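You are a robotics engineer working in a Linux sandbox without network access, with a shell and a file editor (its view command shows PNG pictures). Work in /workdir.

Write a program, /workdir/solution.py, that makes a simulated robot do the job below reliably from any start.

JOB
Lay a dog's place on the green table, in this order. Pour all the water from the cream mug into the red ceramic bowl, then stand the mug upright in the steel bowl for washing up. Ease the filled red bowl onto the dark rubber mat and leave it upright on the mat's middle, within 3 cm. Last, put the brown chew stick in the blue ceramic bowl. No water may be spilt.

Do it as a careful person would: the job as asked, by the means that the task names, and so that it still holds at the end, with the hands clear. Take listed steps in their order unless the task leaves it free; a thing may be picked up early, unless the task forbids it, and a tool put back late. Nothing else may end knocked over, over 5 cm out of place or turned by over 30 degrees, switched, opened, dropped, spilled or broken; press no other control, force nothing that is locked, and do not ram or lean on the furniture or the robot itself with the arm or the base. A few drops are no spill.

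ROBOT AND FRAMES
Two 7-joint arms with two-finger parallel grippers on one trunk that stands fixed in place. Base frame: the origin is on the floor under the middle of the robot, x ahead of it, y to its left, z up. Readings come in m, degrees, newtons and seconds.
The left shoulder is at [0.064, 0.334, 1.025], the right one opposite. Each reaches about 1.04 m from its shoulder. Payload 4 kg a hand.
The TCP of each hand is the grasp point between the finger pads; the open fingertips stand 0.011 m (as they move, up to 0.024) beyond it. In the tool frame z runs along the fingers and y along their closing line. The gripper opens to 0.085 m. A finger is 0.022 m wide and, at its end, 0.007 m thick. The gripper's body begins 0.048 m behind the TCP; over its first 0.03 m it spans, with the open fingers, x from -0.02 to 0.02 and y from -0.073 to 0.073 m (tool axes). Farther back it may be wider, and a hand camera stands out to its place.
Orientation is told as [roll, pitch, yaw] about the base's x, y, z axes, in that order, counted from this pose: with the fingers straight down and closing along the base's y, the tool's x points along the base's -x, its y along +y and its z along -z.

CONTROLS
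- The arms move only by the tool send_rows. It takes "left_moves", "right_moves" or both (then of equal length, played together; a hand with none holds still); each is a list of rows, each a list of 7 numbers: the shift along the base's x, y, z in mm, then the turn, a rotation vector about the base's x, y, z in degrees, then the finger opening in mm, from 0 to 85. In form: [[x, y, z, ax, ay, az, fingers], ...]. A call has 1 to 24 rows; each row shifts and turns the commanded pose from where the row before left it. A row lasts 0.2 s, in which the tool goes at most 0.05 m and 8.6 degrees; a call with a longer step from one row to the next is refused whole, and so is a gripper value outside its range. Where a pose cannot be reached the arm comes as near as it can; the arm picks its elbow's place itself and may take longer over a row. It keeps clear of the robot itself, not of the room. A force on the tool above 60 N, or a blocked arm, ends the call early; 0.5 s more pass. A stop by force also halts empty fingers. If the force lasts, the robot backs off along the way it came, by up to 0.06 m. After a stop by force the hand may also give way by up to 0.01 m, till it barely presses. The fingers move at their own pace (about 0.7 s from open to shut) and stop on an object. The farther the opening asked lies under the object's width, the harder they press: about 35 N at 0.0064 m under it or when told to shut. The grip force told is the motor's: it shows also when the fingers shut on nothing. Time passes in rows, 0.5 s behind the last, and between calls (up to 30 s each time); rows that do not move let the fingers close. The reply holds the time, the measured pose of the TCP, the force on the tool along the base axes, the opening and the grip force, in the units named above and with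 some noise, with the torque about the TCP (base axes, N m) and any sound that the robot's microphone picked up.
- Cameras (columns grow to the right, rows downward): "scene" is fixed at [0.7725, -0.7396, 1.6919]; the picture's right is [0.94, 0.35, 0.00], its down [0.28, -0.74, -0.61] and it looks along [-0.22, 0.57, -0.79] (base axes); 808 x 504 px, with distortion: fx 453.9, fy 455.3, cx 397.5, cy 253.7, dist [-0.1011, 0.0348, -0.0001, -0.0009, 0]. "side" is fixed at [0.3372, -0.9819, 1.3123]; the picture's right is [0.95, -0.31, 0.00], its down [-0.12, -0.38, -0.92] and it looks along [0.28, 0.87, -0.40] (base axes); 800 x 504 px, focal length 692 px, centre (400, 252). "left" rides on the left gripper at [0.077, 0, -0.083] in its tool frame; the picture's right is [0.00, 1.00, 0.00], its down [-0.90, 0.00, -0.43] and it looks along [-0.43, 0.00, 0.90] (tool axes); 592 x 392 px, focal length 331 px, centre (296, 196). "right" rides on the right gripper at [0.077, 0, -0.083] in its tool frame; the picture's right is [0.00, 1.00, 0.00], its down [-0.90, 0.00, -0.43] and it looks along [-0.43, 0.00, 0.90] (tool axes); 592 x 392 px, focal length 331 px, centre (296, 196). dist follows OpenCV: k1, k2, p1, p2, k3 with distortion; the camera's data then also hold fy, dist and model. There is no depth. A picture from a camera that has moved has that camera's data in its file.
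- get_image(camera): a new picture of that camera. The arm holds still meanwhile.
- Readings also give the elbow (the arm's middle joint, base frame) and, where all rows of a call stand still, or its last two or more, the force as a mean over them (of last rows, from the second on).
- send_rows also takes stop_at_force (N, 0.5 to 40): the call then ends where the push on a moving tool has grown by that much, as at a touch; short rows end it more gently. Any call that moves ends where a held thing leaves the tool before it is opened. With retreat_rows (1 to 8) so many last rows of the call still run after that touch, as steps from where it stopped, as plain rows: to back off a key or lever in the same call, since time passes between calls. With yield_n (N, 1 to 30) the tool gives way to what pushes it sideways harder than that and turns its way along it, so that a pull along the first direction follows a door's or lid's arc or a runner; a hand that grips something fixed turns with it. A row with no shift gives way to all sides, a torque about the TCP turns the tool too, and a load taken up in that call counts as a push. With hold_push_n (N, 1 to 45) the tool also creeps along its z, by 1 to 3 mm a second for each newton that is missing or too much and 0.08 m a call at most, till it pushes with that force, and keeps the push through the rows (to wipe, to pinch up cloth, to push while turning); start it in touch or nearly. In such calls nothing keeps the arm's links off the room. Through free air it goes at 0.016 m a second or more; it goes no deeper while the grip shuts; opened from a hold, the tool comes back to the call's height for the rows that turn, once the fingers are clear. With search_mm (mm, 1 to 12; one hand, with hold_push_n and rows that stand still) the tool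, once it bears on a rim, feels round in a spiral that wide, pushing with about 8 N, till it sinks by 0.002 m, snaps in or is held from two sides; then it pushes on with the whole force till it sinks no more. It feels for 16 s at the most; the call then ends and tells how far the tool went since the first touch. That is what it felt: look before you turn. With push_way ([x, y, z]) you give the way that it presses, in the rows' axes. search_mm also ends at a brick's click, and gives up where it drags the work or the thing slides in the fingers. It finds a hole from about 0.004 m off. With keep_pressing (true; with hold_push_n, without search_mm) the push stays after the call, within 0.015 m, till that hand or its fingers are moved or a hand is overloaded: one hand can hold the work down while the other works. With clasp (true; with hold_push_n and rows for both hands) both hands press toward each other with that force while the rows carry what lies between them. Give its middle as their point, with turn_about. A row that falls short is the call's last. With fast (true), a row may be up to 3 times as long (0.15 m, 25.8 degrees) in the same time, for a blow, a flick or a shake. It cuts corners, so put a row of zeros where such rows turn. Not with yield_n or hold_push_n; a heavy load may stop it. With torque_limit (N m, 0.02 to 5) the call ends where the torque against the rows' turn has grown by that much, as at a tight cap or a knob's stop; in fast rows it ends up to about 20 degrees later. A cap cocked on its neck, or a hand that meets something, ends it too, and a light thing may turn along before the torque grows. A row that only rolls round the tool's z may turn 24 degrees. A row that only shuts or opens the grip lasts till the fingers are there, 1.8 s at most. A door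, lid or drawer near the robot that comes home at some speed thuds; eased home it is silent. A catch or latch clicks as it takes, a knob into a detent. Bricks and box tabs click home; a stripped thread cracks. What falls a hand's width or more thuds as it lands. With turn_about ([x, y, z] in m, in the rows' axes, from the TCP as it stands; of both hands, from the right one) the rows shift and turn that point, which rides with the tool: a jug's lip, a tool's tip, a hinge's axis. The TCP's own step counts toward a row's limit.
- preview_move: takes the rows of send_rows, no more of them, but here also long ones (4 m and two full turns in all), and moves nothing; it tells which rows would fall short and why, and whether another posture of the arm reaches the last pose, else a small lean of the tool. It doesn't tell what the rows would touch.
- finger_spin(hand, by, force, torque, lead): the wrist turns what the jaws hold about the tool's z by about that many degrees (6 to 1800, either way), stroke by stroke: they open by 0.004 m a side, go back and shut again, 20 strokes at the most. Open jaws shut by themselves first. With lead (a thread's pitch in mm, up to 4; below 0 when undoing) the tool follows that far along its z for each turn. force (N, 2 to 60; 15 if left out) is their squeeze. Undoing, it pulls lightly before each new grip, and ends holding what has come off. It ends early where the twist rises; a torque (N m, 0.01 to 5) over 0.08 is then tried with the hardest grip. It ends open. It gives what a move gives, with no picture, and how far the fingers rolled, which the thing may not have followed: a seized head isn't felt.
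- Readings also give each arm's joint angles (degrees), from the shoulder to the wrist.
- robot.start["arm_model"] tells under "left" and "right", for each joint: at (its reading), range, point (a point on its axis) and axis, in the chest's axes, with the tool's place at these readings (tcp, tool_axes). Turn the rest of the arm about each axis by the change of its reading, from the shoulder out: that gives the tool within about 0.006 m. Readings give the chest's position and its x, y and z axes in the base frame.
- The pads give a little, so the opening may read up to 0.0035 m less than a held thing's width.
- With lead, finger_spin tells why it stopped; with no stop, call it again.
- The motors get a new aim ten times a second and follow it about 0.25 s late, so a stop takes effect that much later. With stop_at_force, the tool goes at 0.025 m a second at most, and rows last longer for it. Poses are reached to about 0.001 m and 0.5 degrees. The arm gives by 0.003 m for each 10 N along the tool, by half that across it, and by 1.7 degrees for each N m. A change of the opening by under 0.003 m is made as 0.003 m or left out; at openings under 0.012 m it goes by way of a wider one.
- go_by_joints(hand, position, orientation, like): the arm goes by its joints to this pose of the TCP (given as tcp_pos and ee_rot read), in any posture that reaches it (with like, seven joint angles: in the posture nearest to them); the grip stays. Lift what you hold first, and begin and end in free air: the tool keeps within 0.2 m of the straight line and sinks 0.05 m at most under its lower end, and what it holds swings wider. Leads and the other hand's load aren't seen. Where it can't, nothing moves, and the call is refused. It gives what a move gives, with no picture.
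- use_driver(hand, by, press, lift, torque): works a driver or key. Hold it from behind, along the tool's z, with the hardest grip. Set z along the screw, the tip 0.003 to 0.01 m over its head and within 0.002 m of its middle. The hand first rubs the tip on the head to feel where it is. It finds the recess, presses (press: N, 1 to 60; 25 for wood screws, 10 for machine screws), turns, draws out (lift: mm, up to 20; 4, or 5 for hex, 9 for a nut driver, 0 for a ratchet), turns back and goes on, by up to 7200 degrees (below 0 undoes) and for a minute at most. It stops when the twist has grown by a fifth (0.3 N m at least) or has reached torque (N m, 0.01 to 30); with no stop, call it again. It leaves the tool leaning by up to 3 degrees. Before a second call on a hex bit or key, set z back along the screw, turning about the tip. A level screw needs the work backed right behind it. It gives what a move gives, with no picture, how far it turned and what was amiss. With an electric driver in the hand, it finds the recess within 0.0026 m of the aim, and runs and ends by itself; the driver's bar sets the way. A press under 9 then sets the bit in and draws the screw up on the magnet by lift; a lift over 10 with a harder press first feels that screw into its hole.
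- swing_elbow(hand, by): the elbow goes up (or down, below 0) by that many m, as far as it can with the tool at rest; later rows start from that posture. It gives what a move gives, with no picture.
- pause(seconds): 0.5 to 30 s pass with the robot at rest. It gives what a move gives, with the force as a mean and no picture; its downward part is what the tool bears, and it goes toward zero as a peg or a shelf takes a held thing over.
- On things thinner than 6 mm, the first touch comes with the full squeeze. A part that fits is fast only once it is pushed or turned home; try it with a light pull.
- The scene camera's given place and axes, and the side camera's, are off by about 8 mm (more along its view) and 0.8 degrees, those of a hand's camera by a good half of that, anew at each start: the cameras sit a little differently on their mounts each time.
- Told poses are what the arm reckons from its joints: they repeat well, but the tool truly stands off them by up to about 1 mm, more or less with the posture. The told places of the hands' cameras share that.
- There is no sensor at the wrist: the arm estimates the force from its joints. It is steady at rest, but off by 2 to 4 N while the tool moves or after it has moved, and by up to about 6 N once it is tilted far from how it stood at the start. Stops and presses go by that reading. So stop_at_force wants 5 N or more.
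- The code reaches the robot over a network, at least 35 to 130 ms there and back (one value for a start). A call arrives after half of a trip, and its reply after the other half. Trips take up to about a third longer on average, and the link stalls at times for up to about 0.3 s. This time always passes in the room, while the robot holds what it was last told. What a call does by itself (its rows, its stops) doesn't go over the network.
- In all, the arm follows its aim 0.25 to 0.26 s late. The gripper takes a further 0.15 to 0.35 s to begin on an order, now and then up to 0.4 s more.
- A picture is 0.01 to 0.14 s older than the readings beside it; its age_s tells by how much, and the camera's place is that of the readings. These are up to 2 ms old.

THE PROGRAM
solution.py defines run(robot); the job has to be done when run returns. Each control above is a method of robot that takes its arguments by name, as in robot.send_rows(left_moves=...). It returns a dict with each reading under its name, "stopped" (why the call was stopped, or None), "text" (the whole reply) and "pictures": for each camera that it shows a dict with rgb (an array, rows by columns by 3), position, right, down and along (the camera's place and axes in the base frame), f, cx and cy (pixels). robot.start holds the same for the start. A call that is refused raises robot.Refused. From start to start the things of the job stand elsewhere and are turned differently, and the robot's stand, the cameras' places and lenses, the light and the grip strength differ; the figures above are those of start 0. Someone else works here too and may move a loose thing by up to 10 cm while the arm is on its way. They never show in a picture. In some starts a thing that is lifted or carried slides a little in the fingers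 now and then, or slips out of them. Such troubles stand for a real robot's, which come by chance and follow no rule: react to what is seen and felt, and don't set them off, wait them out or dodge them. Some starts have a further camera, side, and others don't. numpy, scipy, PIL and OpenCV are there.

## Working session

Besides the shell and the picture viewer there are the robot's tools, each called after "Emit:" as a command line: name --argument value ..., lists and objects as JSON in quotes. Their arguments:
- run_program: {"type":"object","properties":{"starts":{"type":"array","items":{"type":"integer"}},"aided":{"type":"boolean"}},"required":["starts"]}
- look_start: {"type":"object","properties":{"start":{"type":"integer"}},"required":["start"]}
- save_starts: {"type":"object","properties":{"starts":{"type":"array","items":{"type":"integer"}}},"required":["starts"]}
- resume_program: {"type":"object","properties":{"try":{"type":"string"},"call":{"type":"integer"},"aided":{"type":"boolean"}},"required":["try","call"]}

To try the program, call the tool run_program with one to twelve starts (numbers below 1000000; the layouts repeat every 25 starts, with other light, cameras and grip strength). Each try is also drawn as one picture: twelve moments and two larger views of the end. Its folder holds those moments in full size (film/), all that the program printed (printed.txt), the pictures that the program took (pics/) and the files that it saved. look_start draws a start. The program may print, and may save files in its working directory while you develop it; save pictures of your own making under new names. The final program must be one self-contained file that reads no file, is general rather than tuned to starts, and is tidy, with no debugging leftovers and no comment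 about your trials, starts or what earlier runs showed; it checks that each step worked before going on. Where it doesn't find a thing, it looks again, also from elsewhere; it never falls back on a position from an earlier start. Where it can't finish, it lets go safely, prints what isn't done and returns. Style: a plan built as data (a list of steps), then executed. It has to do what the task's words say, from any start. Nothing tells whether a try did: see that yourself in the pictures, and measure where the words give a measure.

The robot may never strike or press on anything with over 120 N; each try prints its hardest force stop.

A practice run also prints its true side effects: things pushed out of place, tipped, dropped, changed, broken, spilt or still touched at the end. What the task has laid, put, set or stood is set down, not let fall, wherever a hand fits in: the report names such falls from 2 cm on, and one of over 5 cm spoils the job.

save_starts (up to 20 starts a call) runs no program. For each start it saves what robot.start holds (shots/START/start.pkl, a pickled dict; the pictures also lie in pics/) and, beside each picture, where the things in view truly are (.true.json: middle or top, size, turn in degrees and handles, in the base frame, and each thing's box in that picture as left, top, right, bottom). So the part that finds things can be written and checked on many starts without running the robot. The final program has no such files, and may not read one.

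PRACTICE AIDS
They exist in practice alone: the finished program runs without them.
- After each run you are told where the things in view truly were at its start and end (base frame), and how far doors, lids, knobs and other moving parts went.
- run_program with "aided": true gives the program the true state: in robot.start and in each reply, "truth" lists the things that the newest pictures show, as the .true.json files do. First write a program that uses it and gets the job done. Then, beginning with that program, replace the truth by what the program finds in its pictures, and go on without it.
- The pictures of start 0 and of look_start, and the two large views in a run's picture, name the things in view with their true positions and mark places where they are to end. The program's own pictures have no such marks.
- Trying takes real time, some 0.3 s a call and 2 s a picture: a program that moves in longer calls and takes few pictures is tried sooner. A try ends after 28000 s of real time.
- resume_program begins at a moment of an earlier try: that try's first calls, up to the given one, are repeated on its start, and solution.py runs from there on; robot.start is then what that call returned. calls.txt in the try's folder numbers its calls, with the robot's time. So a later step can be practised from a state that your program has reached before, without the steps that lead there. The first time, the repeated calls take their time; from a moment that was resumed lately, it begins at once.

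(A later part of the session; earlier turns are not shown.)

```bash
cd /workdir && sed -n 346,680p dev/p3_job.py; cat runs/048_start80818/printed.txt; cat runs/048_start80818/calls.txt; ls runs/048_start80818/pics
```

```text
            edges.append(("light", ring(0.035, MUG.floor, 24), -ring(1.0, count=24)))
        elif hold.name == "mug":
            pivot = 0.02    # only the mug's dark floor shows how it has pivoted, and the water hides that
        fits = (fit_grasp(view, edges, pivot, tool, hold.grasp, reach) for reach in (0.005, 0.012, 0.024))
        grasp, share = max(fits, key=lambda fit: fit[1])
        if share > 0.55 and differ(grasp, hold.grasp, 0.003, 3.0):
            hold.grasp = grasp
        return view

    def bring(self, poses, target=None, speed=None, turn_speed=None):
        """Carry the held thing through the poses, with a look at it after each leg.

        On the way to a target, the grip has to stay good and the target in its place; tell whether it was last seen.
        """
        hold, handling = self.hold, HANDLING[self.hold.name]
        pace = speed or handling.speed, turn_speed or handling.turn_speed
        planned = target and self.eyes.pose(target)
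        path = Path([self.held_pose(), *poses])
        durations = path.durations(*pace)
        legs, seen = int(np.ceil(durations.sum() / LEG_TIME)), False
        for times in np.linspace(0, durations.sum(), 16 * legs + 1)[1:].reshape(legs, 16):
            self.rig.move(hold.hand, path.at(times, durations) @ hold.grasp, *pace)
            view = self.look_at_load()
            if target:
                hold.check()
                seen = self.watch(target, planned, view)
        return seen

    def travel(self, route, target=None):
        """Carry the held thing from stop to stop; tell at which of them the target was seen."""
        return [self.bring([stop], target) for index, stop in enumerate(route, 1)
                if index == len(route) or differ(self.held_pose(), stop, 0.004, 4.0)]

    def lower(self, lift):
        """Lower the held thing until it bears on something; tell whether it then rests `lift` above the table."""
        hold, goal = self.hold, level(self.held_pose(), lift)
        stops = [(raised(goal, 0.010), 0.025)] * bool(self.held_pose()[2, 3] > goal[2, 3] + 0.015)
        for pose, speed in (*stops, (raised(goal, -0.004), 0.008)):
            if self.rig.move(hold.hand, [pose @ hold.grasp], speed, 10.0, TOUCH_FORCE):
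                break
        if not self.still_held():
            raise Setback(f"the {hold.name} has slipped out of the fingers")
        if self.held_pose()[2, 3] < goal[2, 3] + 0.015:
            self.set_down.add(hold.name)
        return hold.name in self.set_down

    def let_go(self):
        """Open the fingers and draw back along them."""
        hold, pose = self.hold, self.held_pose()
        self.eyes.places[hold.name] = np.r_[pose[:2, 3], yaw_of(pose)]
        if not self.still_held():
            self.eyes.fallen.add(hold.name)
        self.hold, self.surveyed = None, False
        self.rig.grip(hold.hand, HANDLING[hold.name].opening)
        self.rig.move(hold.hand, [self.rig.pose(hold.hand) @ shift(z=-STANDOFF)], 0.06)

    def set_home(self):
        """Set the held thing down on the support that it is over."""
        if not self.lower(HOMES[self.hold.name].lift):
            raise Setback(f"the {self.hold.name} met something on its way down")
        self.let_go()

    def way_to_free_spot(self):
        """The route of the held thing to a free spot nearby; it is empty if the thing is at one, or none is reached."""
        hold, start = self.hold, self.held_pose()
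        room, spots = self.room(hold.hand), grid(start[:2, 3] - 0.24, start[:2, 3] + 0.25, 0.03).reshape(-1, 2)
        gaps = room.free_floor(spots) - HANDLE_REACH

        def options(_):
            for (spot, gap), height in product(zip(spots[gaps > 0], gaps[gaps > 0]), (JUST_CLEAR, OVER_BOWLS)):
                route = [level(start, height), standing(spot, height, yaw_of(start))]
                length = distance(spot, start[:2, 3]) + abs(TABLE_Z + height - start[2, 3])
                yield route, 3 * length + 8 * max(0.04 - gap, 0), {"route": route}

        if start[2, 3] < TABLE_Z + JUST_CLEAR + 0.005 or room.free_floor(start[:2, 3]) > HANDLE_REACH + 0.005:
            return []
        courses = best(self.leave(self.carry(self.here(hold.hand), hold.name, options), hold.name, 0.0), 1)
        return courses[0]["route"] if courses else []

    def put_down(self):
        """Set the held thing down where it can be taken anew."""
        if self.still_held():
            self.travel(self.way_to_free_spot())
            self.lower(0.0)
        self.let_go()


# ---------------------------------------------------------------- the steps

# Rounds of lookouts (ahead, aside, yaw), counted from the table's middle. Differing yaws show how a camera is mounted.
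LOOKOUTS = ({"right": ((-0.04, -0.22, -25), (-0.04, -0.16, 45)), "left": ((-0.04, 0.05, 25), (-0.04, -0.08, -45))},
            {"right": ((-0.14, -0.02, 0), (0.0, -0.32, 0)), "left": ((-0.12, -0.20, -20), (0.0, 0.0, 0))},
            {"right": ((-0.16, -0.36, -30), (-0.05, 0.0, 60)), "left": ((-0.05, 0.25, 0), (-0.16, 0.10, -60))})


def survey_table(job):
    job.clear_hands()
    for lookouts in LOOKOUTS:
        if not (missing := job.survey(lookouts)):
            job.surveyed = True
            return
    raise Impossible("tipped over or nowhere to be seen: " + ", ".join(missing))


def miss_from_home(job, name, points=((0.0, 0.0, 0.0),)):
    """How far points of a thing that has been set down lie from the middle of its support."""
    support = HOMES[name].support
    if name not in job.set_down or not {name, support} <= job.eyes.places.keys():
        return np.inf
    return max(distance(point[:2], job.eyes.places[support][:2]) for point in carry_points(job.eyes.pose(name), points))


# The mug

DRY_TILTS, LAST_TILT = (0, 28, 54), 112
POUR_RATE = 20.0        # degrees a second; the mug tips in one sweep, since a trickle runs back along its wall


def mug_grasps():
    """Round the mug's body from aslant above, with the handle ahead of the hand or under it."""
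    return [(turn("z", side + off) @ shift(z=0.073) @ leaning(45), abs(off) / 500)
            for side, off in product((0, 180), range(-42, 43, 12))]


def pour_poses(bowl, lip, yaw, swing, tilts):
    """Poses of the mug as it tips over its lip, which stays near the bowl's middle.

    lip is counted from the handle. The mug may swing round as it tips, so that the wrist mainly rolls.
    """
    poses = []
    for tilt in tilts:
        way = yaw + lip + swing * tilt
        height = OVER_BOWLS + max(MUG.height * np.cos(np.radians(tilt)), 0.014)
        poses.append(standing(bowl[:2] - 0.016 * heading(way), height, way) @ turn("y", tilt)
                     @ shift(-MUG.radius, 0, -MUG.height) @ turn("z", -lip))
    return poses


def ways_to_pour(job, courses):
    bowl, tilts = job.eyes.places["red bowl"], np.linspace(0, LAST_TILT, 11)

    def options(course):
        start, facing = course.thing, bearing(course.grasp[:2, 2])
        for side, turned, swing in product((-1, 1), range(-140, 141, 20), (0.0, 0.7)):
            pour = (facing + 50 * side, yaw_of(start) + turned, swing * side)
            if abs(wrap(pour[0])) > 55:
                yield [level(start, OVER_BOWLS), *pour_poses(bowl, *pour, tilts)], abs(turned) / 700, {"pour": pour}

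    def back(course):
        return [(pour_poses(bowl, *course["pour"], tilts[::-1]), 0.0, {})]

    return job.carry(best(job.carry(courses, "mug", options), 40), "mug", back)


def ways_to_steel_bowl(job, courses):
    """The mug stops short of the bowl for a last look, and ends a little off its middle to make room for the handle."""
    def options(course):
        start = course.thing
        for turned in range(-150, 151, 15):
            yaw = yaw_of(start) + turned
            over = standing(job.eyes.places["steel bowl"][:2] - 0.005 * heading(yaw), OVER_BOWLS, yaw)
            short = shift(*(-0.07 * heading(bearing((over @ course.grasp)[:2, 2])))) @ over
            route = [level(start, OVER_BOWLS), short, over]
            yield route, abs(turned) / 900, {"route": route}

    return job.leave(job.carry(courses, "mug", options), "mug", HOMES["mug"].lift)


def pour_water(job):
    def onward(courses):
        return ways_to_steel_bowl(job, ways_to_pour(job, courses))

    def poses(first, last):
        return pour_poses(bowl, *pour, np.linspace(first, last, 2 + int(abs(last - first) / 5)))

    job.take("mug", mug_grasps(), onward)
    courses = ways_to_pour(job, job.here(job.hold.hand))
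    pour = choose(ways_to_steel_bowl(job, courses) or courses, "pour with this grasp")["pour"]
    bowl = job.eyes.places["red bowl"].copy()
    seen = job.travel([level(job.held_pose(), OVER_BOWLS), poses(0, 0)[0]], "red bowl")[-1:]
    try:
        seen += [job.bring(poses(first, last), "red bowl") for first, last in zip(DRY_TILTS, DRY_TILTS[1:])]
        if not any(seen):
            raise Setback("no camera shows the red bowl under the mug")
        job.rig.move(job.hold.hand, np.array(poses(DRY_TILTS[-1], LAST_TILT)) @ job.hold.grasp,
                     turn_speed=POUR_RATE * np.hypot(1, pour[2]))
        job.rig.call("pause", seconds=2.5)
    finally:
        if job.still_held():
            job.bring(poses(tilt_of(job.held_pose()), 0), speed=0.15, turn_speed=30.0)
    job.poured = not mug_shows_water(job.look_at_load(), job.held_pose())


def stand_mug(job):
    job.take("mug", mug_grasps(), lambda courses: ways_to_steel_bowl(job, courses))
    course = choose(ways_to_steel_bowl(job, job.here(job.hold.hand)), "reach the steel bowl with this grasp")
    if not any(job.travel(course["route"], "steel bowl")[-2:]):
        raise Setback("no camera shows the steel bowl before the mug")
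    job.set_home()


# The red bowl

def bowl_grasps():
    """A pinch of the rim, leaning like the bowl's wall."""
    return [(turn("z", way) @ shift(-0.0725, 0, 0.046) @ leaning(16.5) @ turn("z", side), 0.0)
            for way, side in product(range(0, 360, 20), (-90, 90))]


def ways_to_mat(job, courses):
    """The bowl goes just clear of the table, round what is in its way, and over it only if it has to."""
    mat = job.eyes.places["mat"][:2]

    def options(course):
        start, yaw = course.thing[:2, 3], yaw_of(course.thing)
        across = heading(bearing(mat - start) + 90)
        for bend, height, turned in product((0, -0.05, 0.05, -0.1, 0.1), (JUST_CLEAR, OVER_BOWLS), (0, -30, 30)):
            spots = start, (start + mat) / 2 + bend * across, mat
            route = [standing(spot, height, yaw + part * turned) for spot, part in zip(spots, (0, 0.5, 1))]
            yield route, 2 * abs(bend) + 12 * (height - JUST_CLEAR) + abs(turned) / 400, {"route": route}

    return job.leave(job.carry(courses, "red bowl", options), "red bowl", HOMES["red bowl"].lift)


def ease_bowl(job):
    """In short legs, since a bowl that has slid down onto the table would shove the mat along."""
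    job.take("red bowl", bowl_grasps(), lambda courses: ways_to_mat(job, courses))
    hand = job.hold.hand
    course = choose(ways_to_mat(job, job.here(hand)), "reach the mat with this grasp")
    forces = [job.rig.upward_force(hand)]
    for stop in Path([job.held_pose(), *course["route"]]).steps(0.022, 6.0):
        try:
            job.bring([stop], "mat")
        except Moved as moved:
            raise Setback(f"{moved}, perhaps by the red bowl") from moved
        forces.append(job.rig.upward_force(hand))
        if forces[-1] > np.median(forces[:-1]) + 3.5:
            raise Setback("the red bowl no longer hangs free")
    job.set_home()


# The stick

STICK_ENDS = [(side * STICK_SIZE[0] / 2, 0.0, 0.0) for side in (-1, 1)]


def stick_grasps():
    """Across the stick, with the finger tips just above the table; a lean along the stick is preferred to a roll."""
    tips = np.array([(x, side * (width / 2 + 0.005), reach) for x, side in product((-0.009, 0.009), (-1, 1))
                     for width, reach in ((HANDLING["stick"].opening, 0.022), (STICK_SIZE[1], 0.0235))])
    grasps = []
    for way, along, lean, roll in product((0, 180), (0, -0.02), (0, 15, 30, 42, 54), range(-32, 33, 8)):
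        grasp = turn("z", way) @ shift(along, 0, STICK_SIZE[2] / 2) @ turn("x", roll) @ leaning(lean)
        back = (0.002 - carry_points(grasp, tips)[:, 2].min()) / -grasp[2, 2]
        shallow = abs(roll) > 20    # the upper finger then barely reaches down to the stick
        grasps.append((grasp @ shift(z=-back), abs(roll) / 40 + 0.4 * shallow + lean / 400 + abs(along) * 3))
    return grasps


def ways_to_blue_bowl(job, courses):
    def options(course):
        for turned in range(-120, 121, 15):
            route = [level(course.thing, OVER_BOWLS),
                     standing(job.eyes.places["blue bowl"], OVER_BOWLS, yaw_of(course.thing) + turned)]
            yield route, abs(turned) / 900, {"route": route}

    return job.leave(job.carry(courses, "stick", options), "stick", HOMES["stick"].lift)


def put_stick(job):
    job.take("stick", stick_grasps(), lambda courses: ways_to_blue_bowl(job, courses))
    course = choose(ways_to_blue_bowl(job, job.here(job.hold.hand)), "reach the blue bowl with this grasp")
    if not job.travel(course["route"], "blue bowl")[-1]:
        raise Setback("no camera shows the blue bowl under the stick")
    job.set_home()


# ---------------------------------------------------------------- the plan

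@dataclass(frozen=True)
class Step:
    """An action, the check that it has worked, and how often it may be tried."""
    name: str
    action: Callable[[Job], None]
    done: Callable[[Job], bool]
    tries: int = 7


PLAN = [
    Step("look over the table with the hands clear", survey_table,
         done=lambda job: job.surveyed, tries=35),
    Step("pour the water into the red bowl", pour_water,
         done=lambda job: job.poured),
    Step("stand the mug in the steel bowl", stand_mug,
         done=lambda job: miss_from_home(job, "mug") < 0.022),
    Step("ease the red bowl onto the mat", ease_bowl,
         done=lambda job: miss_from_home(job, "red bowl") < 0.018),
    Step("put the stick in the blue bowl", put_stick,
         done=lambda job: miss_from_home(job, "stick", STICK_ENDS) < BOWL.radius),
]


def execute(plan, job):
    """Keep doing the first step whose check fails. Letting go of a thing, or a setback, calls for a new look."""
    tries = Counter()
    while step := next((step for step in plan if not step.done(job)), None):
        tries[step] += 1
        if tries[step] > step.tries:
            raise Impossible(f"tried {step.tries} times to {step.name}")
        print(step.name)
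        try:
            step.action(job)
        except Setback as setback:
            print(f"  setback: {setback}")
            if not (job.hold and isinstance(setback, Moved)):
                job.surveyed = False


def let_go_safely(job):
    for _ in range(3):
        try:
            return job.clear_hands()
        except Setback as setback:
            print(f"  setback: {setback}")


def run(robot):
    job = Job(robot)
    try:
        execute(PLAN, job)
        print("the dog's place is laid")
    except Exception as reason:     # whatever stops the job, nothing may be left in the hands
        let_go_safely(job)
        print(f"giving up: {reason}")
        print("not done: " + "; ".join(step.name for step in PLAN[1:] if not step.done(job)))
look over the table with the hands clear
pour the water into the red bowl
  setback: stopped in row 7 (left hand): the held thing left the tool; the commanded pose is now the measured one
look over the table with the hands clear
pour the water into the red bowl
  setback: no way was found to take the mug to where it belongs
look over the table with the hands clear
pour the water into the red bowl
  setback: no way was found to take the mug to where it belongs
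look over the table with the hands clear
pour the water into the red bowl
  setback: no way was found to take the mug to where it belongs
look over the table with the hands clear
pour the water into the red bowl
  setback: no way was found to take the mug to where it belongs
look over the table with the hands clear
pour the water into the red bowl
  setback: no way was found to take the mug to where it belongs
look over the table with the hands clear
pour the water into the red bowl
  setback: no way was found to take the mug to where it belongs
look over the table with the hands clear
giving up: tried 7 times to pour the water into the red bowl
not done: pour the water into the red bowl; stand the mug in the steel bowl; ease the red bowl onto the mat; put the stick in the blue bowl
1 6.3 s go_by_joints
2 12.6 s go_by_joints
3 12.7 s get_image
4 12.9 s get_image
5 18.7 s go_by_joints
6 18.8 s get_image
7 23.5 s go_by_joints
8 23.6 s get_image
9 26.2 s go_by_joints
10 31.9 s go_by_joints
11 32.0 s get_image
12 36.4 s go_by_joints
13 36.5 s get_image
14 39.4 s go_by_joints
15 60.0 s go_by_joints
16 62.1 s send_rows
17 62.2 s get_image
18 64.7 s send_rows
19 64.9 s get_image
20 67.1 s send_rows
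21 67.2 s get_image
22 69.2 s send_rows
23 69.3 s get_image
24 71.3 s send_rows
25 71.4 s get_image
26 73.4 s send_rows
27 75.8 s send_rows
28 75.9 s get_image
29 78.0 s send_rows
30 78.1 s get_image
31 80.3 s send_rows
32 82.3 s send_rows
33 85.3 s send_rows
34 87.2 s send_rows
35 98.1 s go_by_joints
36 98.2 s get_image
37 98.4 s get_image
38 104.2 s go_by_joints
39 104.3 s get_image
40 109.0 s go_by_joints
41 109.2 s get_image
42 111.7 s go_by_joints
43 117.5 s go_by_joints
44 117.6 s get_image
45 121.9 s go_by_joints
46 122.0 s get_image
47 124.9 s go_by_joints
48 127.2 s get_image
49 127.4 s get_image
50 133.2 s go_by_joints
51 133.3 s get_image
52 138.0 s go_by_joints
53 138.1 s get_image
54 140.5 s go_by_joints
55 146.2 s go_by_joints
56 146.3 s get_image
57 150.6 s go_by_joints
58 150.8 s get_image
59 153.7 s go_by_joints
60 155.6 s get_image
61 155.8 s get_image
62 161.6 s go_by_joints
63 161.7 s get_image
64 166.4 s go_by_joints
65 166.6 s get_image
66 169.1 s go_by_joints
67 174.8 s go_by_joints
68 174.9 s get_image
69 179.2 s go_by_joints
70 179.4 s get_image
71 182.2 s go_by_joints
72 184.9 s go_by_joints
73 185.0 s get_image
74 185.2 s get_image
75 191.0 s go_by_joints
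76 191.1 s get_image
77 195.8 s go_by_joints
78 195.9 s get_image
79 198.5 s go_by_joints
80 204.2 s go_by_joints
81 204.3 s get_image
82 208.7 s go_by_joints
83 208.8 s get_image
84 211.7 s go_by_joints
85 213.6 s get_image
86 213.8 s get_image
87 219.6 s go_by_joints
88 219.7 s get_image
89 224.4 s go_by_joints
90 224.5 s get_image
91 227.7 s go_by_joints
92 233.4 s go_by_joints
93 233.5 s get_image
94 237.8 s go_by_joints
95 237.9 s get_image
96 240.8 s go_by_joints
97 242.8 s get_image
98 243.0 s get_image
99 249.5 s go_by_joints
100 249.6 s get_image
101 254.4 s go_by_joints
102 254.5 s get_image
103 257.6 s go_by_joints
104 263.4 s go_by_joints
105 263.5 s get_image
106 267.8 s go_by_joints
107 267.9 s get_image
108 270.8 s go_by_joints
109 272.4 s get_image
110 272.6 s get_image
111 279.1 s go_by_joints
112 279.2 s get_image
113 283.9 s go_by_joints
114 284.0 s get_image
115 287.2 s go_by_joints
116 292.9 s go_by_joints
117 293.0 s get_image
118 297.3 s go_by_joints
119 297.4 s get_image
120 300.9 s go_by_joints
000_left.json
000_left.png
000_right.json
000_right.png
000_scene.json
000_scene.png
000_side.json
000_side.png
005_scene.json
005_scene.png
006_side.json
006_side.png
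009_right.json
009_right.png
011_right.json
011_right.png
016_left.json
016_left.png
018_left.json
018_left.png
024_left.json
024_left.png
026_left.json
026_left.png
029_left.json
029_left.png
031_left.json
031_left.png
033_left.json
033_left.png
037_left.json
037_left.png
039_left.json
039_left.png
048_scene.json
048_scene.png
049_side.json
049_side.png
052_right.json
052_right.png
054_right.json
054_right.png
058_left.json
058_left.png
061_left.json
061_left.png
063_scene.json
063_scene.png
064_side.json
064_side.png
066_right.json
066_right.png
069_right.json
069_right.png
073_left.json
073_left.png
075_left.json
075_left.png
077_scene.json
077_scene.png
078_side.json
078_side.png
080_right.json
080_right.png
083_right.json
083_right.png
086_left.json
086_left.png
089_left.json
089_left.png
092_scene.json
092_scene.png
093_side.json
093_side.png
095_right.json
095_right.png
098_right.json
098_right.png
101_left.json
101_left.png
104_left.json
104_left.png
106_scene.json
106_scene.png
107_side.json
107_side.png
109_right.json
109_right.png
111_right.json
111_right.png
115_left.json
115_left.png
117_left.json
117_left.png
120_scene.json
120_scene.png
121_side.json
121_side.png
123_right.json
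123_right.png
125_right.json
125_right.png
129_left.json
129_left.png
131_left.json
131_left.png
133_scene.json
133_scene.png
134_side.json
134_side.png
136_right.json
136_right.png
138_right.json
138_right.png
142_left.json
142_left.png
144_left.json
144_left.png
```

```bash
cd /workdir && cat dev/p1_see.py
```

```text
# ---------------------------------------------------------------- seeing

def ramp(values, low, high):
    return np.clip((values - low) / (high - low), 0, 1)


def chroma(rgb):
    """The logarithms of red over green and of blue over green."""
    logs = np.log(rgb + 4)
    return logs[..., [0, 2]] - logs[..., [1]]


def white_point(rgb):
    """The chroma that grey things have in a camera."""
    values = chroma(cv2.blur(rgb.astype(np.float32), (5, 5)))[rgb.mean(axis=2) > 25]
    white = np.zeros(2, np.float32)
    for _ in range(4):
        near = values[np.linalg.norm(values - white, axis=1) < 0.08]
        white = np.median(near, axis=0) if len(near) else white
    return white


def colour_maps(rgb, white):
    """For each colour, how surely (0 to 1) each pixel has it; and the logarithm of its light."""
    red, blue = np.moveaxis(chroma(rgb) - white, -1, 0)
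    hue = np.degrees(np.arctan2(-blue, red))
    strength = np.hypot(red, blue)
    glare = ramp(rgb[..., 1] / max(np.percentile(rgb[..., 1], 99.97), 190), 0.80, 0.89)
    grey = 1 - ramp(strength, 0.07, 0.13)
    cream = np.maximum(ramp(strength, 0.05, 0.09) * ramp(hue, 42, 54) * ramp(hue, 110, 95), glare)
    return {
        "green": ramp(-red, 0.04, 0.10) * ramp(-blue, -0.04, 0.02),
        "grey": grey,
        "cream": cream,
        "steel": np.maximum(grey, cream),
        "brown": ramp(strength, 0.15, 0.27) * ramp(hue, 18, 26) * ramp(hue, 66, 56),
        "red": ramp(red, 0.25, 0.50) * ramp(hue, 24, 16),
        "blue": ramp(blue, 0.08, 0.20),
        "light": np.log(rgb[..., 1] + 4),
    }


class Camera:
    """A camera as it stood for one picture. mount is how it sits off its told place, and is learnt as we go."""

    def __init__(self, name, picture, mount):
        self.name, self.mount = name, mount
        self.told = np.eye(4)
        self.told[:3] = np.column_stack([picture[key] for key in ("right", "down", "along", "position")])
        self.focal = np.array([picture["f"], picture.get("fy", picture["f"])])
        self.centre = np.array([picture["cx"], picture["cy"]]) - 0.5
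        self.distortion = np.asarray(picture.get("dist", np.zeros(5)), float)

    def pose(self, mount=None):
        return self.told @ nudge(self.mount if mount is None else mount)

    @property
    def eye(self):
        return self.pose()[:3, 3]

    def project(self, points, mount=None):
        pose = self.pose(mount)
        local = (points - pose[:3, 3]) @ pose[:3, :3]
        flat = np.clip(local[..., :2] / np.maximum(local[..., 2:], 1e-3), -2, 2)
        if self.distortion.any():
            k1, k2, p1, p2, k3 = self.distortion
            x, y = flat[..., 0], flat[..., 1]
            r2 = x * x + y * y
            scale = np.maximum(1 + r2 * (k1 + r2 * (k2 + r2 * k3)), 0.7)
            flat = np.stack([x * scale + 2 * p1 * x * y + p2 * (r2 + 2 * x * x),
                             y * scale + p1 * (r2 + 2 * y * y) + 2 * p2 * x * y], axis=-1)
        return self.centre + self.focal * flat

    def pixel_size(self, point):
        return distance(point, self.eye) / self.focal[0]


class View:
    """One picture, its colours, and the pixels that are clear of the robot and its load."""

    def __init__(self, camera, rgb, white):
        self.camera, self.white = camera, white
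        self.rgb = cv2.GaussianBlur(rgb.astype(np.float32), (0, 0), 0.8)
        self.colours = colour_maps(self.rgb, white)
        self.clear = np.ones(self.rgb.shape[:2], np.float32)

    def without(self, points):
        """The clear pixels, less what the hull of the points covers."""
        hull = cv2.convexHull(np.round(self.camera.project(points)).astype(np.int32))
        return cv2.fillConvexPoly(self.clear.copy(), hull, 0)

    def hide(self, balls):
        """Mark what balls (x, y, z, radius) cover as not seen."""
        eye, along = self.camera.eye, self.camera.pose()[:3, 2]
        for *centre, radius in balls:
            if (centre - eye) @ along > radius:
                across = np.linalg.svd((centre - eye)[None])[2][1:]
                self.clear = self.without(centre + ring(radius, count=16)[:, :2] @ across)

    def sample(self, image, points):
        """The image's values at a two-dimensional array of points in the room."""
        pixels = self.camera.project(points).astype(np.float32)
        return cv2.remap(image, pixels[..., 0], pixels[..., 1], cv2.INTER_LINEAR)


@dataclass(frozen=True)
class Shape:
    """A thing's outline: points of its top and foot with their outward normals, and how it is searched."""
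    colour: str
    height: float
    top: np.ndarray
    foot: np.ndarray
    normals: np.ndarray
    inset: float
    step: float
    yaws: tuple = (0.0,)

    def hull(self, margin):
        """Points around the thing, in its own frame."""
        return np.r_[at_height(self.top + margin * self.normals, self.height),
                     at_height(self.foot + margin * self.normals, 0.0)]

    def outline(self, places, eye, lift=0.0):
        """The silhouette from the eye at places (x, y, yaw), laid into the plane of the thing's top."""
        cos, sin = heading(places[:, 2]).T
        turned = np.array([[cos, sin], [-sin, cos]]).transpose(2, 0, 1)
        top, foot = (points @ turned + places[:, None, :2] for points in (self.top, self.foot))
        normals = self.normals @ turned
        above = eye[2] - TABLE_Z - lift
        foot = eye[:2] + (foot - eye[:2]) * (above - self.height) / above
        on_top = ((top - foot) * normals).sum(axis=-1) >= 0
        return np.where(on_top[..., None], top, foot), normals, on_top


def round_shape(colour, vessel, mirror=False):
    """A mirroring vessel's outside shows the table, so that only its rim counts."""
    normals = ring(1.0, count=48)[:, :2]
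    foot = 0.0 if mirror else vessel.foot_radius
    return Shape(colour, vessel.height, vessel.radius * normals, foot * normals, normals, 0.005, 0.005)


def box_shape(colour, size, counts, inset, step):
    points, normals = [], []
    for axis, sign in product((0, 1), (-1, 1)):
        for part in np.linspace(-0.45, 0.45, counts[axis]) * (0.5 if counts[axis] < 5 else 1):
            normal = sign * np.eye(2)[axis]
            points.append(normal * size[axis] / 2 + np.eye(2)[1 - axis] * part * size[1 - axis])
            normals.append(normal)
    points = np.array(points)
    return Shape(colour, size[2], points, points, np.array(normals), inset, step, tuple(np.arange(0.0, 180, 5)))


SHAPES = {
    "steel bowl": round_shape("steel", VESSELS["steel bowl"], mirror=True),
    "blue bowl": round_shape("blue", VESSELS["blue bowl"]),
    "mat": box_shape("grey", MAT_SIZE, (10, 12), 0.010, 0.010),
    "red bowl": round_shape("red", BOWL),
    "mug": round_shape("cream", MUG),
    "stick": box_shape("brown", STICK_SIZE, (4, 12), 0.005, 0.004),
}


def outline_scores(view, shape, centres, lift=0.0):
    """For each yaw and centre: how well the outline has the thing's colour inside and another outside."""
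    z, cell = TABLE_Z + lift + shape.height, 0.002
    low, high = centres.min(axis=(0, 1)) - 0.19, centres.max(axis=(0, 1)) + 0.19
    plane = at_height(grid(low, high, cell), z)
    colour, clear = view.sample(view.colours[shape.colour], plane), view.sample(view.clear, plane)

    def cells(points):
        index = np.clip(np.round((points - low) / cell).astype(int), 0, np.array(colour.shape) - 1)
        return index[..., 0], index[..., 1]

    span = 2 * int(np.abs(shape.top).max(axis=0).min() / cell) + 1
    likely = cv2.blur(colour, (span, span))[cells(centres)] > 0.08
    scores = np.zeros((len(shape.yaws), *likely.shape))
    for index, yaw in enumerate(shape.yaws):
        points, normals, _ = shape.outline(at_height(centres[likely], yaw), view.camera.eye, lift)
        inner, outer = cells(points - normals * shape.inset), cells(points + normals * (shape.inset + 0.001))
        match = colour[inner] * (1 - colour[outer])
        scores[index][likely] = (clear[inner] * clear[outer] * (match - 0.25)).mean(axis=1) / 0.75
    return scores


def edge_offsets(view, colour, points, normals, reach):
    """How far along their normals the picture's edges lie from the points, and how plain each edge is."""
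    unit = view.camera.pixel_size(points.mean(axis=0)) / 3
    count, band = int(reach / unit) + 1, 7
    along = np.arange(-count - band - 4, count + band + 5) * unit
    line = points[:, None] + along[:, None] * normals[:, None]
    sums = np.cumsum(view.sample(view.colours[colour], line), axis=1)
    inner = (sums[:, band:-band] - sums[:, :-2 * band]) / band
    outer = (sums[:, 2 * band:] - sums[:, band:-band]) / band
    contrast = (inner - outer)[:, 4:-4]
    change = np.linalg.norm(np.gradient(np.sqrt(view.sample(view.rgb, line)), axis=1), axis=2)
    rows = np.arange(len(points))[:, None]
    window = contrast.argmax(axis=1)[:, None] + band + 4 + np.arange(-4, 5)
    peak = np.take_along_axis(window, change[rows, window].argmax(axis=1)[:, None], axis=1) + np.arange(-2, 3)
    weights = change[rows, peak] - change[rows, peak].min(axis=1, keepdims=True) + 1e-6
    clear = view.sample(view.clear, line)[rows, window].min(axis=1) > 0.99
    return (along[peak] * weights).sum(axis=1) / weights.sum(axis=1), ramp(contrast.max(axis=1), 0.25, 0.6) * clear


@dataclass
class Sighting:
    """A thing's outline fitted to one picture."""
    camera: Camera
    place: np.ndarray
    z: float
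    spread: float
    share: float

    def __post_init__(self):
        middle = np.r_[self.place[:2], self.z]
        self.pixel = self.camera.project(middle)
        self.weight = self.camera.pixel_size(middle) / np.hypot(self.spread, 0.0004)


def fit_outline(view, shape, place, lift=0.0):
    """Fit the outline to the edges near a place; None if too little of it is there."""
    place, z, swell = np.array(place, float), TABLE_Z + lift + shape.height, 0.0
    pixel = view.camera.pixel_size(np.r_[place[:2], z])
    turns = len(shape.yaws) > 1
    for reach in (1.5 * shape.step, 0.003, 0.0015):
        points, normals, on_top = (part[0] for part in shape.outline(place[None], view.camera.eye, lift))
        offsets, plain = edge_offsets(view, shape.colour, at_height(points + swell * normals, z),
                                      at_height(normals, 0.0), reach + pixel)
        arms = points - place[:2]
        swing = np.radians(arms[:, 0] * normals[:, 1] - arms[:, 1] * normals[:, 0]) * turns
        design = np.column_stack([normals, swing, np.ones(len(points))])
        restraint = np.diag([0.01, 0.01, 1e-8, 1.0])
        misses = offsets - np.median(offsets)
        for tolerance in np.geomspace(reach, 0.0004, 6) + 0.6 * pixel:
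            weights = plain * np.where(on_top, 1.0, 0.3) / (1 + (misses / tolerance) ** 2) ** 2
            square = design.T @ (design * weights[:, None]) + restraint
            change = np.linalg.solve(square, design.T @ (weights * offsets) - [0, 0, 0, swell])
            misses = offsets - design @ change
        place, swell = place + change[:3], swell + change[3]
    fitting = (plain > 0.5) & (np.abs(misses) < 0.001 + pixel)
    visible = view.sample(view.clear, at_height(points, z)[None])[0] > 0.99
    if fitting.mean() < 0.25 or fitting.sum() < 0.45 * visible.sum() or abs(swell) > 0.003 + pixel:
        return None
    looseness = np.sqrt(np.linalg.eigvalsh(np.linalg.inv(square)[:2, :2])[-1])
    return Sighting(view.camera, place, z, looseness * (pixel + 0.0004), fitting.mean())


def sight_near(view, shape, xy, radius, lift=0.0):
    """The best fit of a shape within a radius of a spot, or None."""
    centres = grid(np.asarray(xy) - radius, np.asarray(xy) + radius + 1e-6, shape.step)
    scores = outline_scores(view, shape, centres, lift)
    yaw, i, j = np.unravel_index(scores.argmax(), scores.shape)
    return fit_outline(view, shape, (*centres[i, j], shape.yaws[yaw]), lift) if scores.max() > 0.12 else None


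def sight_rim(view, place, radius, lift):
    """The mug's rim within a radius of a place, or None. It is told from its mirror image by being lighter."""
    z = TABLE_Z + lift + MUG.height
    centres = at_height(grid(place[:2] - radius, place[:2] + radius, 0.001), z).reshape(-1, 1, 3)
    inner, outer = (centres + ring(MUG.radius + offset) for offset in (-0.0022, 0.0018))
    light = view.colours["light"]
    lighter = ramp(view.sample(light, inner) - view.sample(light, outer), 0.0, 0.3)
    creamy = view.sample(view.colours["cream"], inner).mean(axis=1) > 0.5
    shares = (lighter * view.sample(view.clear, outer)).mean(axis=1) * creamy
    if shares.max() < 0.55:
        return None
    middle = centres[shares > 0.95 * shares.max(), 0].mean(axis=0)
    return Sighting(view.camera, np.r_[middle[:2], place[2]], z, 0.001 + view.camera.pixel_size(middle), shares.max())


def search(views, shape, table):
    """Where on the table the views together see a shape best, or None."""
    centres = grid(table[0] - 0.01, table[1] + 0.01, shape.step)
    slack = np.ones((2 * int(0.012 / shape.step) + 1,) * 2, np.uint8)
    total = sum(cv2.blur(cv2.dilate(outline_scores(view, shape, centres).max(axis=0), slack), (3, 3)) for view in views)
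    return centres[np.unravel_index(total.argmax(), total.shape)] if total.max() > 0.7 else None


def handle_direction(views, xy):
    """The way the mug's handle points, from where cream stands out beside the mug's body."""
    arc = np.radians(np.linspace(-50, 50, 9))
    profile = np.c_[MUG.radius + 0.033 * np.cos(arc), 0.052 + 0.033 * np.sin(arc)]
    yaws = np.arange(0.0, 360, 3)
    points = np.concatenate([xy + profile[:, :1] * heading(yaws)[:, None],
                             np.tile(TABLE_Z + profile[:, 1:], (len(yaws), 1, 1))], axis=2)
    aside = at_height(0.015 * heading(yaws + 90), 0.0)[:, None]
    total = np.zeros(len(yaws))
    for view in views:
        clear, cream = view.without(carry_points(standing(xy), SHAPES["mug"].hull(0.002))), view.colours["cream"]
        flanks = (view.sample(cream * clear, points + aside) + view.sample(cream * clear, points - aside)) / 2
        total += (view.sample(clear, points) * (view.sample(cream, points) - 0.3 - 0.5 * flanks)).mean(axis=1)
    return yaws[sum(np.roll(total, step) for step in range(-2, 3)).argmax()]


def fit_grasp(view, edges, pivot, tool, grasp, first_reach):
    """The tool's pose in the frame of the thing that it holds, as its own camera shows it, and the share that fits.

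    edges lists (colour, points, normals) in the thing's frame. The thing slides mainly in the plane
    of the finger pads, and may have turned in it by about `pivot` (radians).
    """
    marks, normals = (np.concatenate([edge[part] for edge in edges]) for part in (1, 2))
    colours = np.concatenate([[colour] * len(points) for colour, points, _ in edges])
    by_colour = {colour: colours == colour for colour, _, _ in edges}
    doubt = np.array([0.006, 0.0015, 0.006, 0.03, pivot, 0.03, 0.0007])
    eye, to_thing, slide = view.camera.eye, np.linalg.inv(grasp), np.zeros(7)

    def outline(values):
        return carry_points(tool @ nudge(values) @ to_thing, marks + values[6] * normals)

    for reach in np.geomspace(first_reach, 0.002, 3):
        axes = (tool @ nudge(slide) @ to_thing)[:3, :3]
        points, outward = outline(slide), normals @ axes.T
        offsets, plain = np.hstack([edge_offsets(view, colour, points[own], outward[own], reach)
                                    for colour, own in by_colour.items()])
        planes = np.cross(points + offsets[:, None] * outward - eye, np.cross(axes[:, 2], outward))
        planes /= np.linalg.norm(planes, axis=1, keepdims=True)

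        def gaps(values):
            return ((outline(values) - eye) * planes).sum(axis=1)

        def misses(values):
            scaled = gaps(values) / (reach / 4)
            return np.r_[plain * scaled / np.sqrt(1 + scaled ** 2) * reach / 0.002, values / doubt]

        slide = least_squares(misses, slide, x_scale=doubt, max_nfev=30).x
    fitting = (plain > 0.5) & (np.abs(gaps(slide)) < 0.001)
    visible = view.sample(view.clear, points[None])[0] > 0.99
    return grasp @ np.linalg.inv(nudge(slide)), fitting.sum() / max(visible.sum(), 17)


def mug_shows_water(view, mug):
    """Whether the bottom of the mug at this pose looks grey, as under water, rather than brownish."""
    bottom = carry_points(mug, np.array([ring(radius, MUG.floor, 24) for radius in (0.006, 0.012, 0.018)]))
    red, blue = chroma(np.median(view.sample(view.rgb, bottom), axis=(0, 1))) - view.white
    return red - blue < 0.17


def from_above(views):
    """The side camera sees the table at too flat an angle to tell where it is bare and where it ends."""
    return [view for view in views if view.camera.name != "side"]


def table_outline(views):
    """The green top's near right and far left corners, or None."""
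    cell = 0.005
    centres = grid((0.1, -0.9), (1.4, 1.0), cell)
    plane = at_height(centres, TABLE_Z)
    green = np.max([view.sample(view.colours["green"] * view.clear, plane) for view in views], axis=0)
    mask = cv2.morphologyEx((cv2.blur(green, (3, 3)) > 0.6).astype(np.uint8), cv2.MORPH_OPEN, np.ones((7, 7), np.uint8))
    count, labels, stats, _ = cv2.connectedComponentsWithStats(mask)
    if count < 2 or stats[1:, cv2.CC_STAT_AREA].max() * cell ** 2 < 0.05:
        return None
    top = labels == 1 + stats[1:, cv2.CC_STAT_AREA].argmax()
    rows, columns = (np.flatnonzero(top.sum(axis=axis) * cell > 0.12) for axis in (1, 0))
    if not len(rows) or not len(columns):
        return None
    return np.array([centres[rows[0], columns[0]] - 0.008, centres[rows[-1], columns[-1]] + 0.008])


class Clutter:
    """Whatever else stands on the table: the part of it that no view shows bare and no known thing explains."""
    CELL, OVERHANG, TOP = 0.005, 0.022, TABLE_Z + 0.18

    def __init__(self, table, views=(), hulls=()):
        self.corner = table[0] + 0.02
        plane = at_height(grid(self.corner, table[1] - 0.02, self.CELL), TABLE_Z)
        covered, bare = np.zeros((2, *plane.shape[:2]), np.uint8)
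        for view in views:
            seen = view.sample(np.min([view.clear, *map(view.without, hulls)], axis=0), plane) > 0.9
            green = cv2.blur(view.sample(view.colours["green"], plane), (3, 3)) > 0.5
            covered, bare = covered | (seen & ~green), bare | (seen & green)
        for hull in hulls:
            cells = ((hull[:, :2] - self.corner) / self.CELL).astype(np.int32)
            cv2.fillConvexPoly(bare, cv2.convexHull(np.ascontiguousarray(cells[:, ::-1])), 1)
        smallest = cv2.getStructuringElement(cv2.MORPH_ELLIPSE, (11, 11))
        mask = cv2.morphologyEx(covered & (1 - bare), cv2.MORPH_OPEN, smallest, borderValue=0)
        self.gaps = np.minimum(cv2.distanceTransform(1 - mask, cv2.DIST_L2, 5) * self.CELL, 1.0)

    def beside(self, xy):
        """How far spots lie from it."""
        cells = (xy - self.corner) / self.CELL
        index = np.clip(np.round(cells), 0, np.array(self.gaps.shape) - 1).astype(int)
        outside = np.linalg.norm(cells - index, axis=-1) * self.CELL
        return np.hypot(self.gaps[index[..., 0], index[..., 1]], outside) - self.OVERHANG


class Eyes:
    """Keeps track of where the things are, and learns from them how each camera sits on its mount.

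    A place is (x, y, yaw). A stay is the list of sightings of a thing while it has not moved.
    Until the table is seen, the space in front of the robot stands in for it.
    """

    def __init__(self, start):
        self.whites = {camera: white_point(picture["rgb"]) for camera, picture in start["pictures"].items()}
        self.mounts = {camera: np.zeros(6) for camera in self.whites}
        self.fixed_cameras = [camera for camera in self.whites if camera not in HANDS]
        self.places, self.stays, self.past_stays, self.fallen = {}, {}, [], set()
        self.table = np.array([(0.25, -0.6), (0.9, 0.6)])
        self.clutter = Clutter(self.table)

    def view(self, camera, picture):
        return View(Camera(camera, picture, self.mounts[camera]), picture["rgb"], self.whites[camera])

    def lift(self, name, xy):
        """How high above the table a thing rests at a spot."""
        home = HOMES.get(name)
        at_home = home and home.support in self.places and distance(xy[:2], self.places[home.support][:2]) < home.reach
        return home.lift if at_home else 0.0

    def pose(self, name):
        place = self.places[name]
        return standing(place, self.lift(name, place), place[2])

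    def sight(self, name, views, place, radius):
        """The sightings of a thing within a radius of a place."""
        lift = self.lift(name, place)
        sightings = [sight_rim(view, place, min(radius, 0.03), lift) if name == "mug" and lift
                     else sight_near(view, SHAPES[name], place[:2], radius, lift) for view in views]
        return [seen for seen in sightings if seen]

    def forget(self, name):
        """End the stay of a thing that has left its place."""
        if len(self.stays.get(name, ())) > 1 and len(self.past_stays) < 8:
            self.past_stays.append(self.stays[name])
        self.stays[name] = []

    def note(self, name, sightings):
        """Take in new sightings of a thing; they replace older ones from the same viewpoints."""
        surest = min(sightings, key=lambda seen: seen.spread)
        if name not in self.places or distance(surest.place[:2], self.places[name][:2]) > 0.003 + 5 * surest.spread:
            self.forget(name)
            self.places[name] = np.r_[surest.place[:2], self.places.get(name, surest.place)[2]]
        if name not in VESSELS and (surest.share > 0.6 or not self.stays[name]):
            self.places[name][2] += wrap(surest.place[2] - self.places[name][2], 180)
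        for seen in sightings:
            kept = [old for old in self.stays[name] if distance(old.camera.eye, seen.camera.eye) > 0.005]
            self.stays[name] = kept + [seen]

    def calibrate(self):
        """Fit the cameras' mounts and the things' places to all sightings together."""
        names = [name for name, stay in self.stays.items() if stay]
        stays = [self.stays[name] for name in names] + self.past_stays
        if not stays:
            return
        doubt = np.array([[0.004] * 3 + [0.008] * 3 if camera in HANDS else [0.010] * 3 + [0.014] * 3
                          for camera in self.mounts])
        by_camera = {}
        for index, stay in enumerate(stays):
            for seen in stay:
                by_camera.setdefault(seen.camera, []).append((index, seen.z, *seen.pixel, seen.weight))
        by_camera = {camera: np.array(rows) for camera, rows in by_camera.items()}

        def split(values):
            return dict(zip(self.mounts, values[:doubt.size].reshape(-1, 6))), values[doubt.size:].reshape(-1, 2)

        def misses(values):
            mounts, spots = split(values)
            parts = [values[:doubt.size] / doubt.ravel()]
            for camera, rows in by_camera.items():
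                pixels = camera.project(np.c_[spots[rows[:, 0].astype(int)], rows[:, 1]], mounts[camera.name])
                parts.append(np.arcsinh((pixels - rows[:, 2:4]) * rows[:, 4:]).ravel())
            return np.concatenate(parts)

        guess = np.r_[np.ravel(list(self.mounts.values())),
                      np.ravel([np.median([seen.place[:2] for seen in stay], axis=0) for stay in stays])]
        mounts, spots = split(least_squares(misses, guess, x_scale=0.005, ftol=1e-4, max_nfev=40).x)
        for camera, mount in mounts.items():
            self.mounts[camera][:] = mount
        for name, spot in zip(names, spots):
            self.places[name][:2] = spot

    def calibrated(self, camera):
        """Whether a camera has seen enough of the same things as the others for its mount to be known."""
        stays = [stay for stay in (*self.stays.values(), *self.past_stays) if len(stay) > 1]
        return sum(any(seen.camera.name == camera for seen in stay) for stay in stays) >= 3

    def locate(self, name, views):
        """Sightings of a thing: where it last was, else anywhere on the table, else where it belongs."""
        if name in self.places:
            sightings = self.sight(name, views, self.places[name], 0.012)
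            if sum(seen.share for seen in sightings) > 0.7:
                return sightings
        support = self.places.get(HOMES[name].support) if name in HOMES else None
        for spot in (search(views, SHAPES[name], self.table), support):
            if spot is not None and (sightings := self.sight(name, views, np.r_[spot[:2], 0.0], 0.03)):
                return sightings
        return []

    def may_have_tipped(self, name, sightings):
        """A vessel that has fallen counts as upright only if some view shows most of its upright outline."""
        return name in self.fallen and name in VESSELS and max(seen.share for seen in sightings) < 0.58

    def see_table(self, views):
        outline = table_outline(from_above(views))
        self.table = self.table if outline is None else outline

    def survey(self, views):
        """Find the table and everything on it; return the names of the things that were not found."""
        self.see_table(views)
        missing = []
        for name in SHAPES:
            sightings = self.locate(name, views)
            if sightings and not self.may_have_tipped(name, sightings):
                self.note(name, sightings)
            else:
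                missing.append(name)
                self.forget(name)
                self.places.pop(name, None)
        self.calibrate()
        self.see_table(views)
        if "mug" in self.places and not self.lift("mug", self.places["mug"]):
            self.places["mug"][2] = handle_direction(views, self.places["mug"][:2])
        hulls = [carry_points(self.pose(name), SHAPES[name].hull(0.008)) for name in self.places]
        self.clutter = Clutter(self.table, from_above(views), hulls)
        return missing

    def follow(self, name, view):
        """Find a thing again near its place; tell whether the view shows it."""
        place = self.places[name]
        for radius, swing, share in ((0.012, 20, 0.25), (0.13, 90, 0.45)):
            sightings = [seen for seen in self.sight(name, [view], place, radius) if seen.share >= share
                         and (name in VESSELS or abs(wrap(seen.place[2] - place[2], 180)) <= swing)]
            if sightings:
                self.note(name, sightings)
                self.calibrate()
                return True
        return False
```

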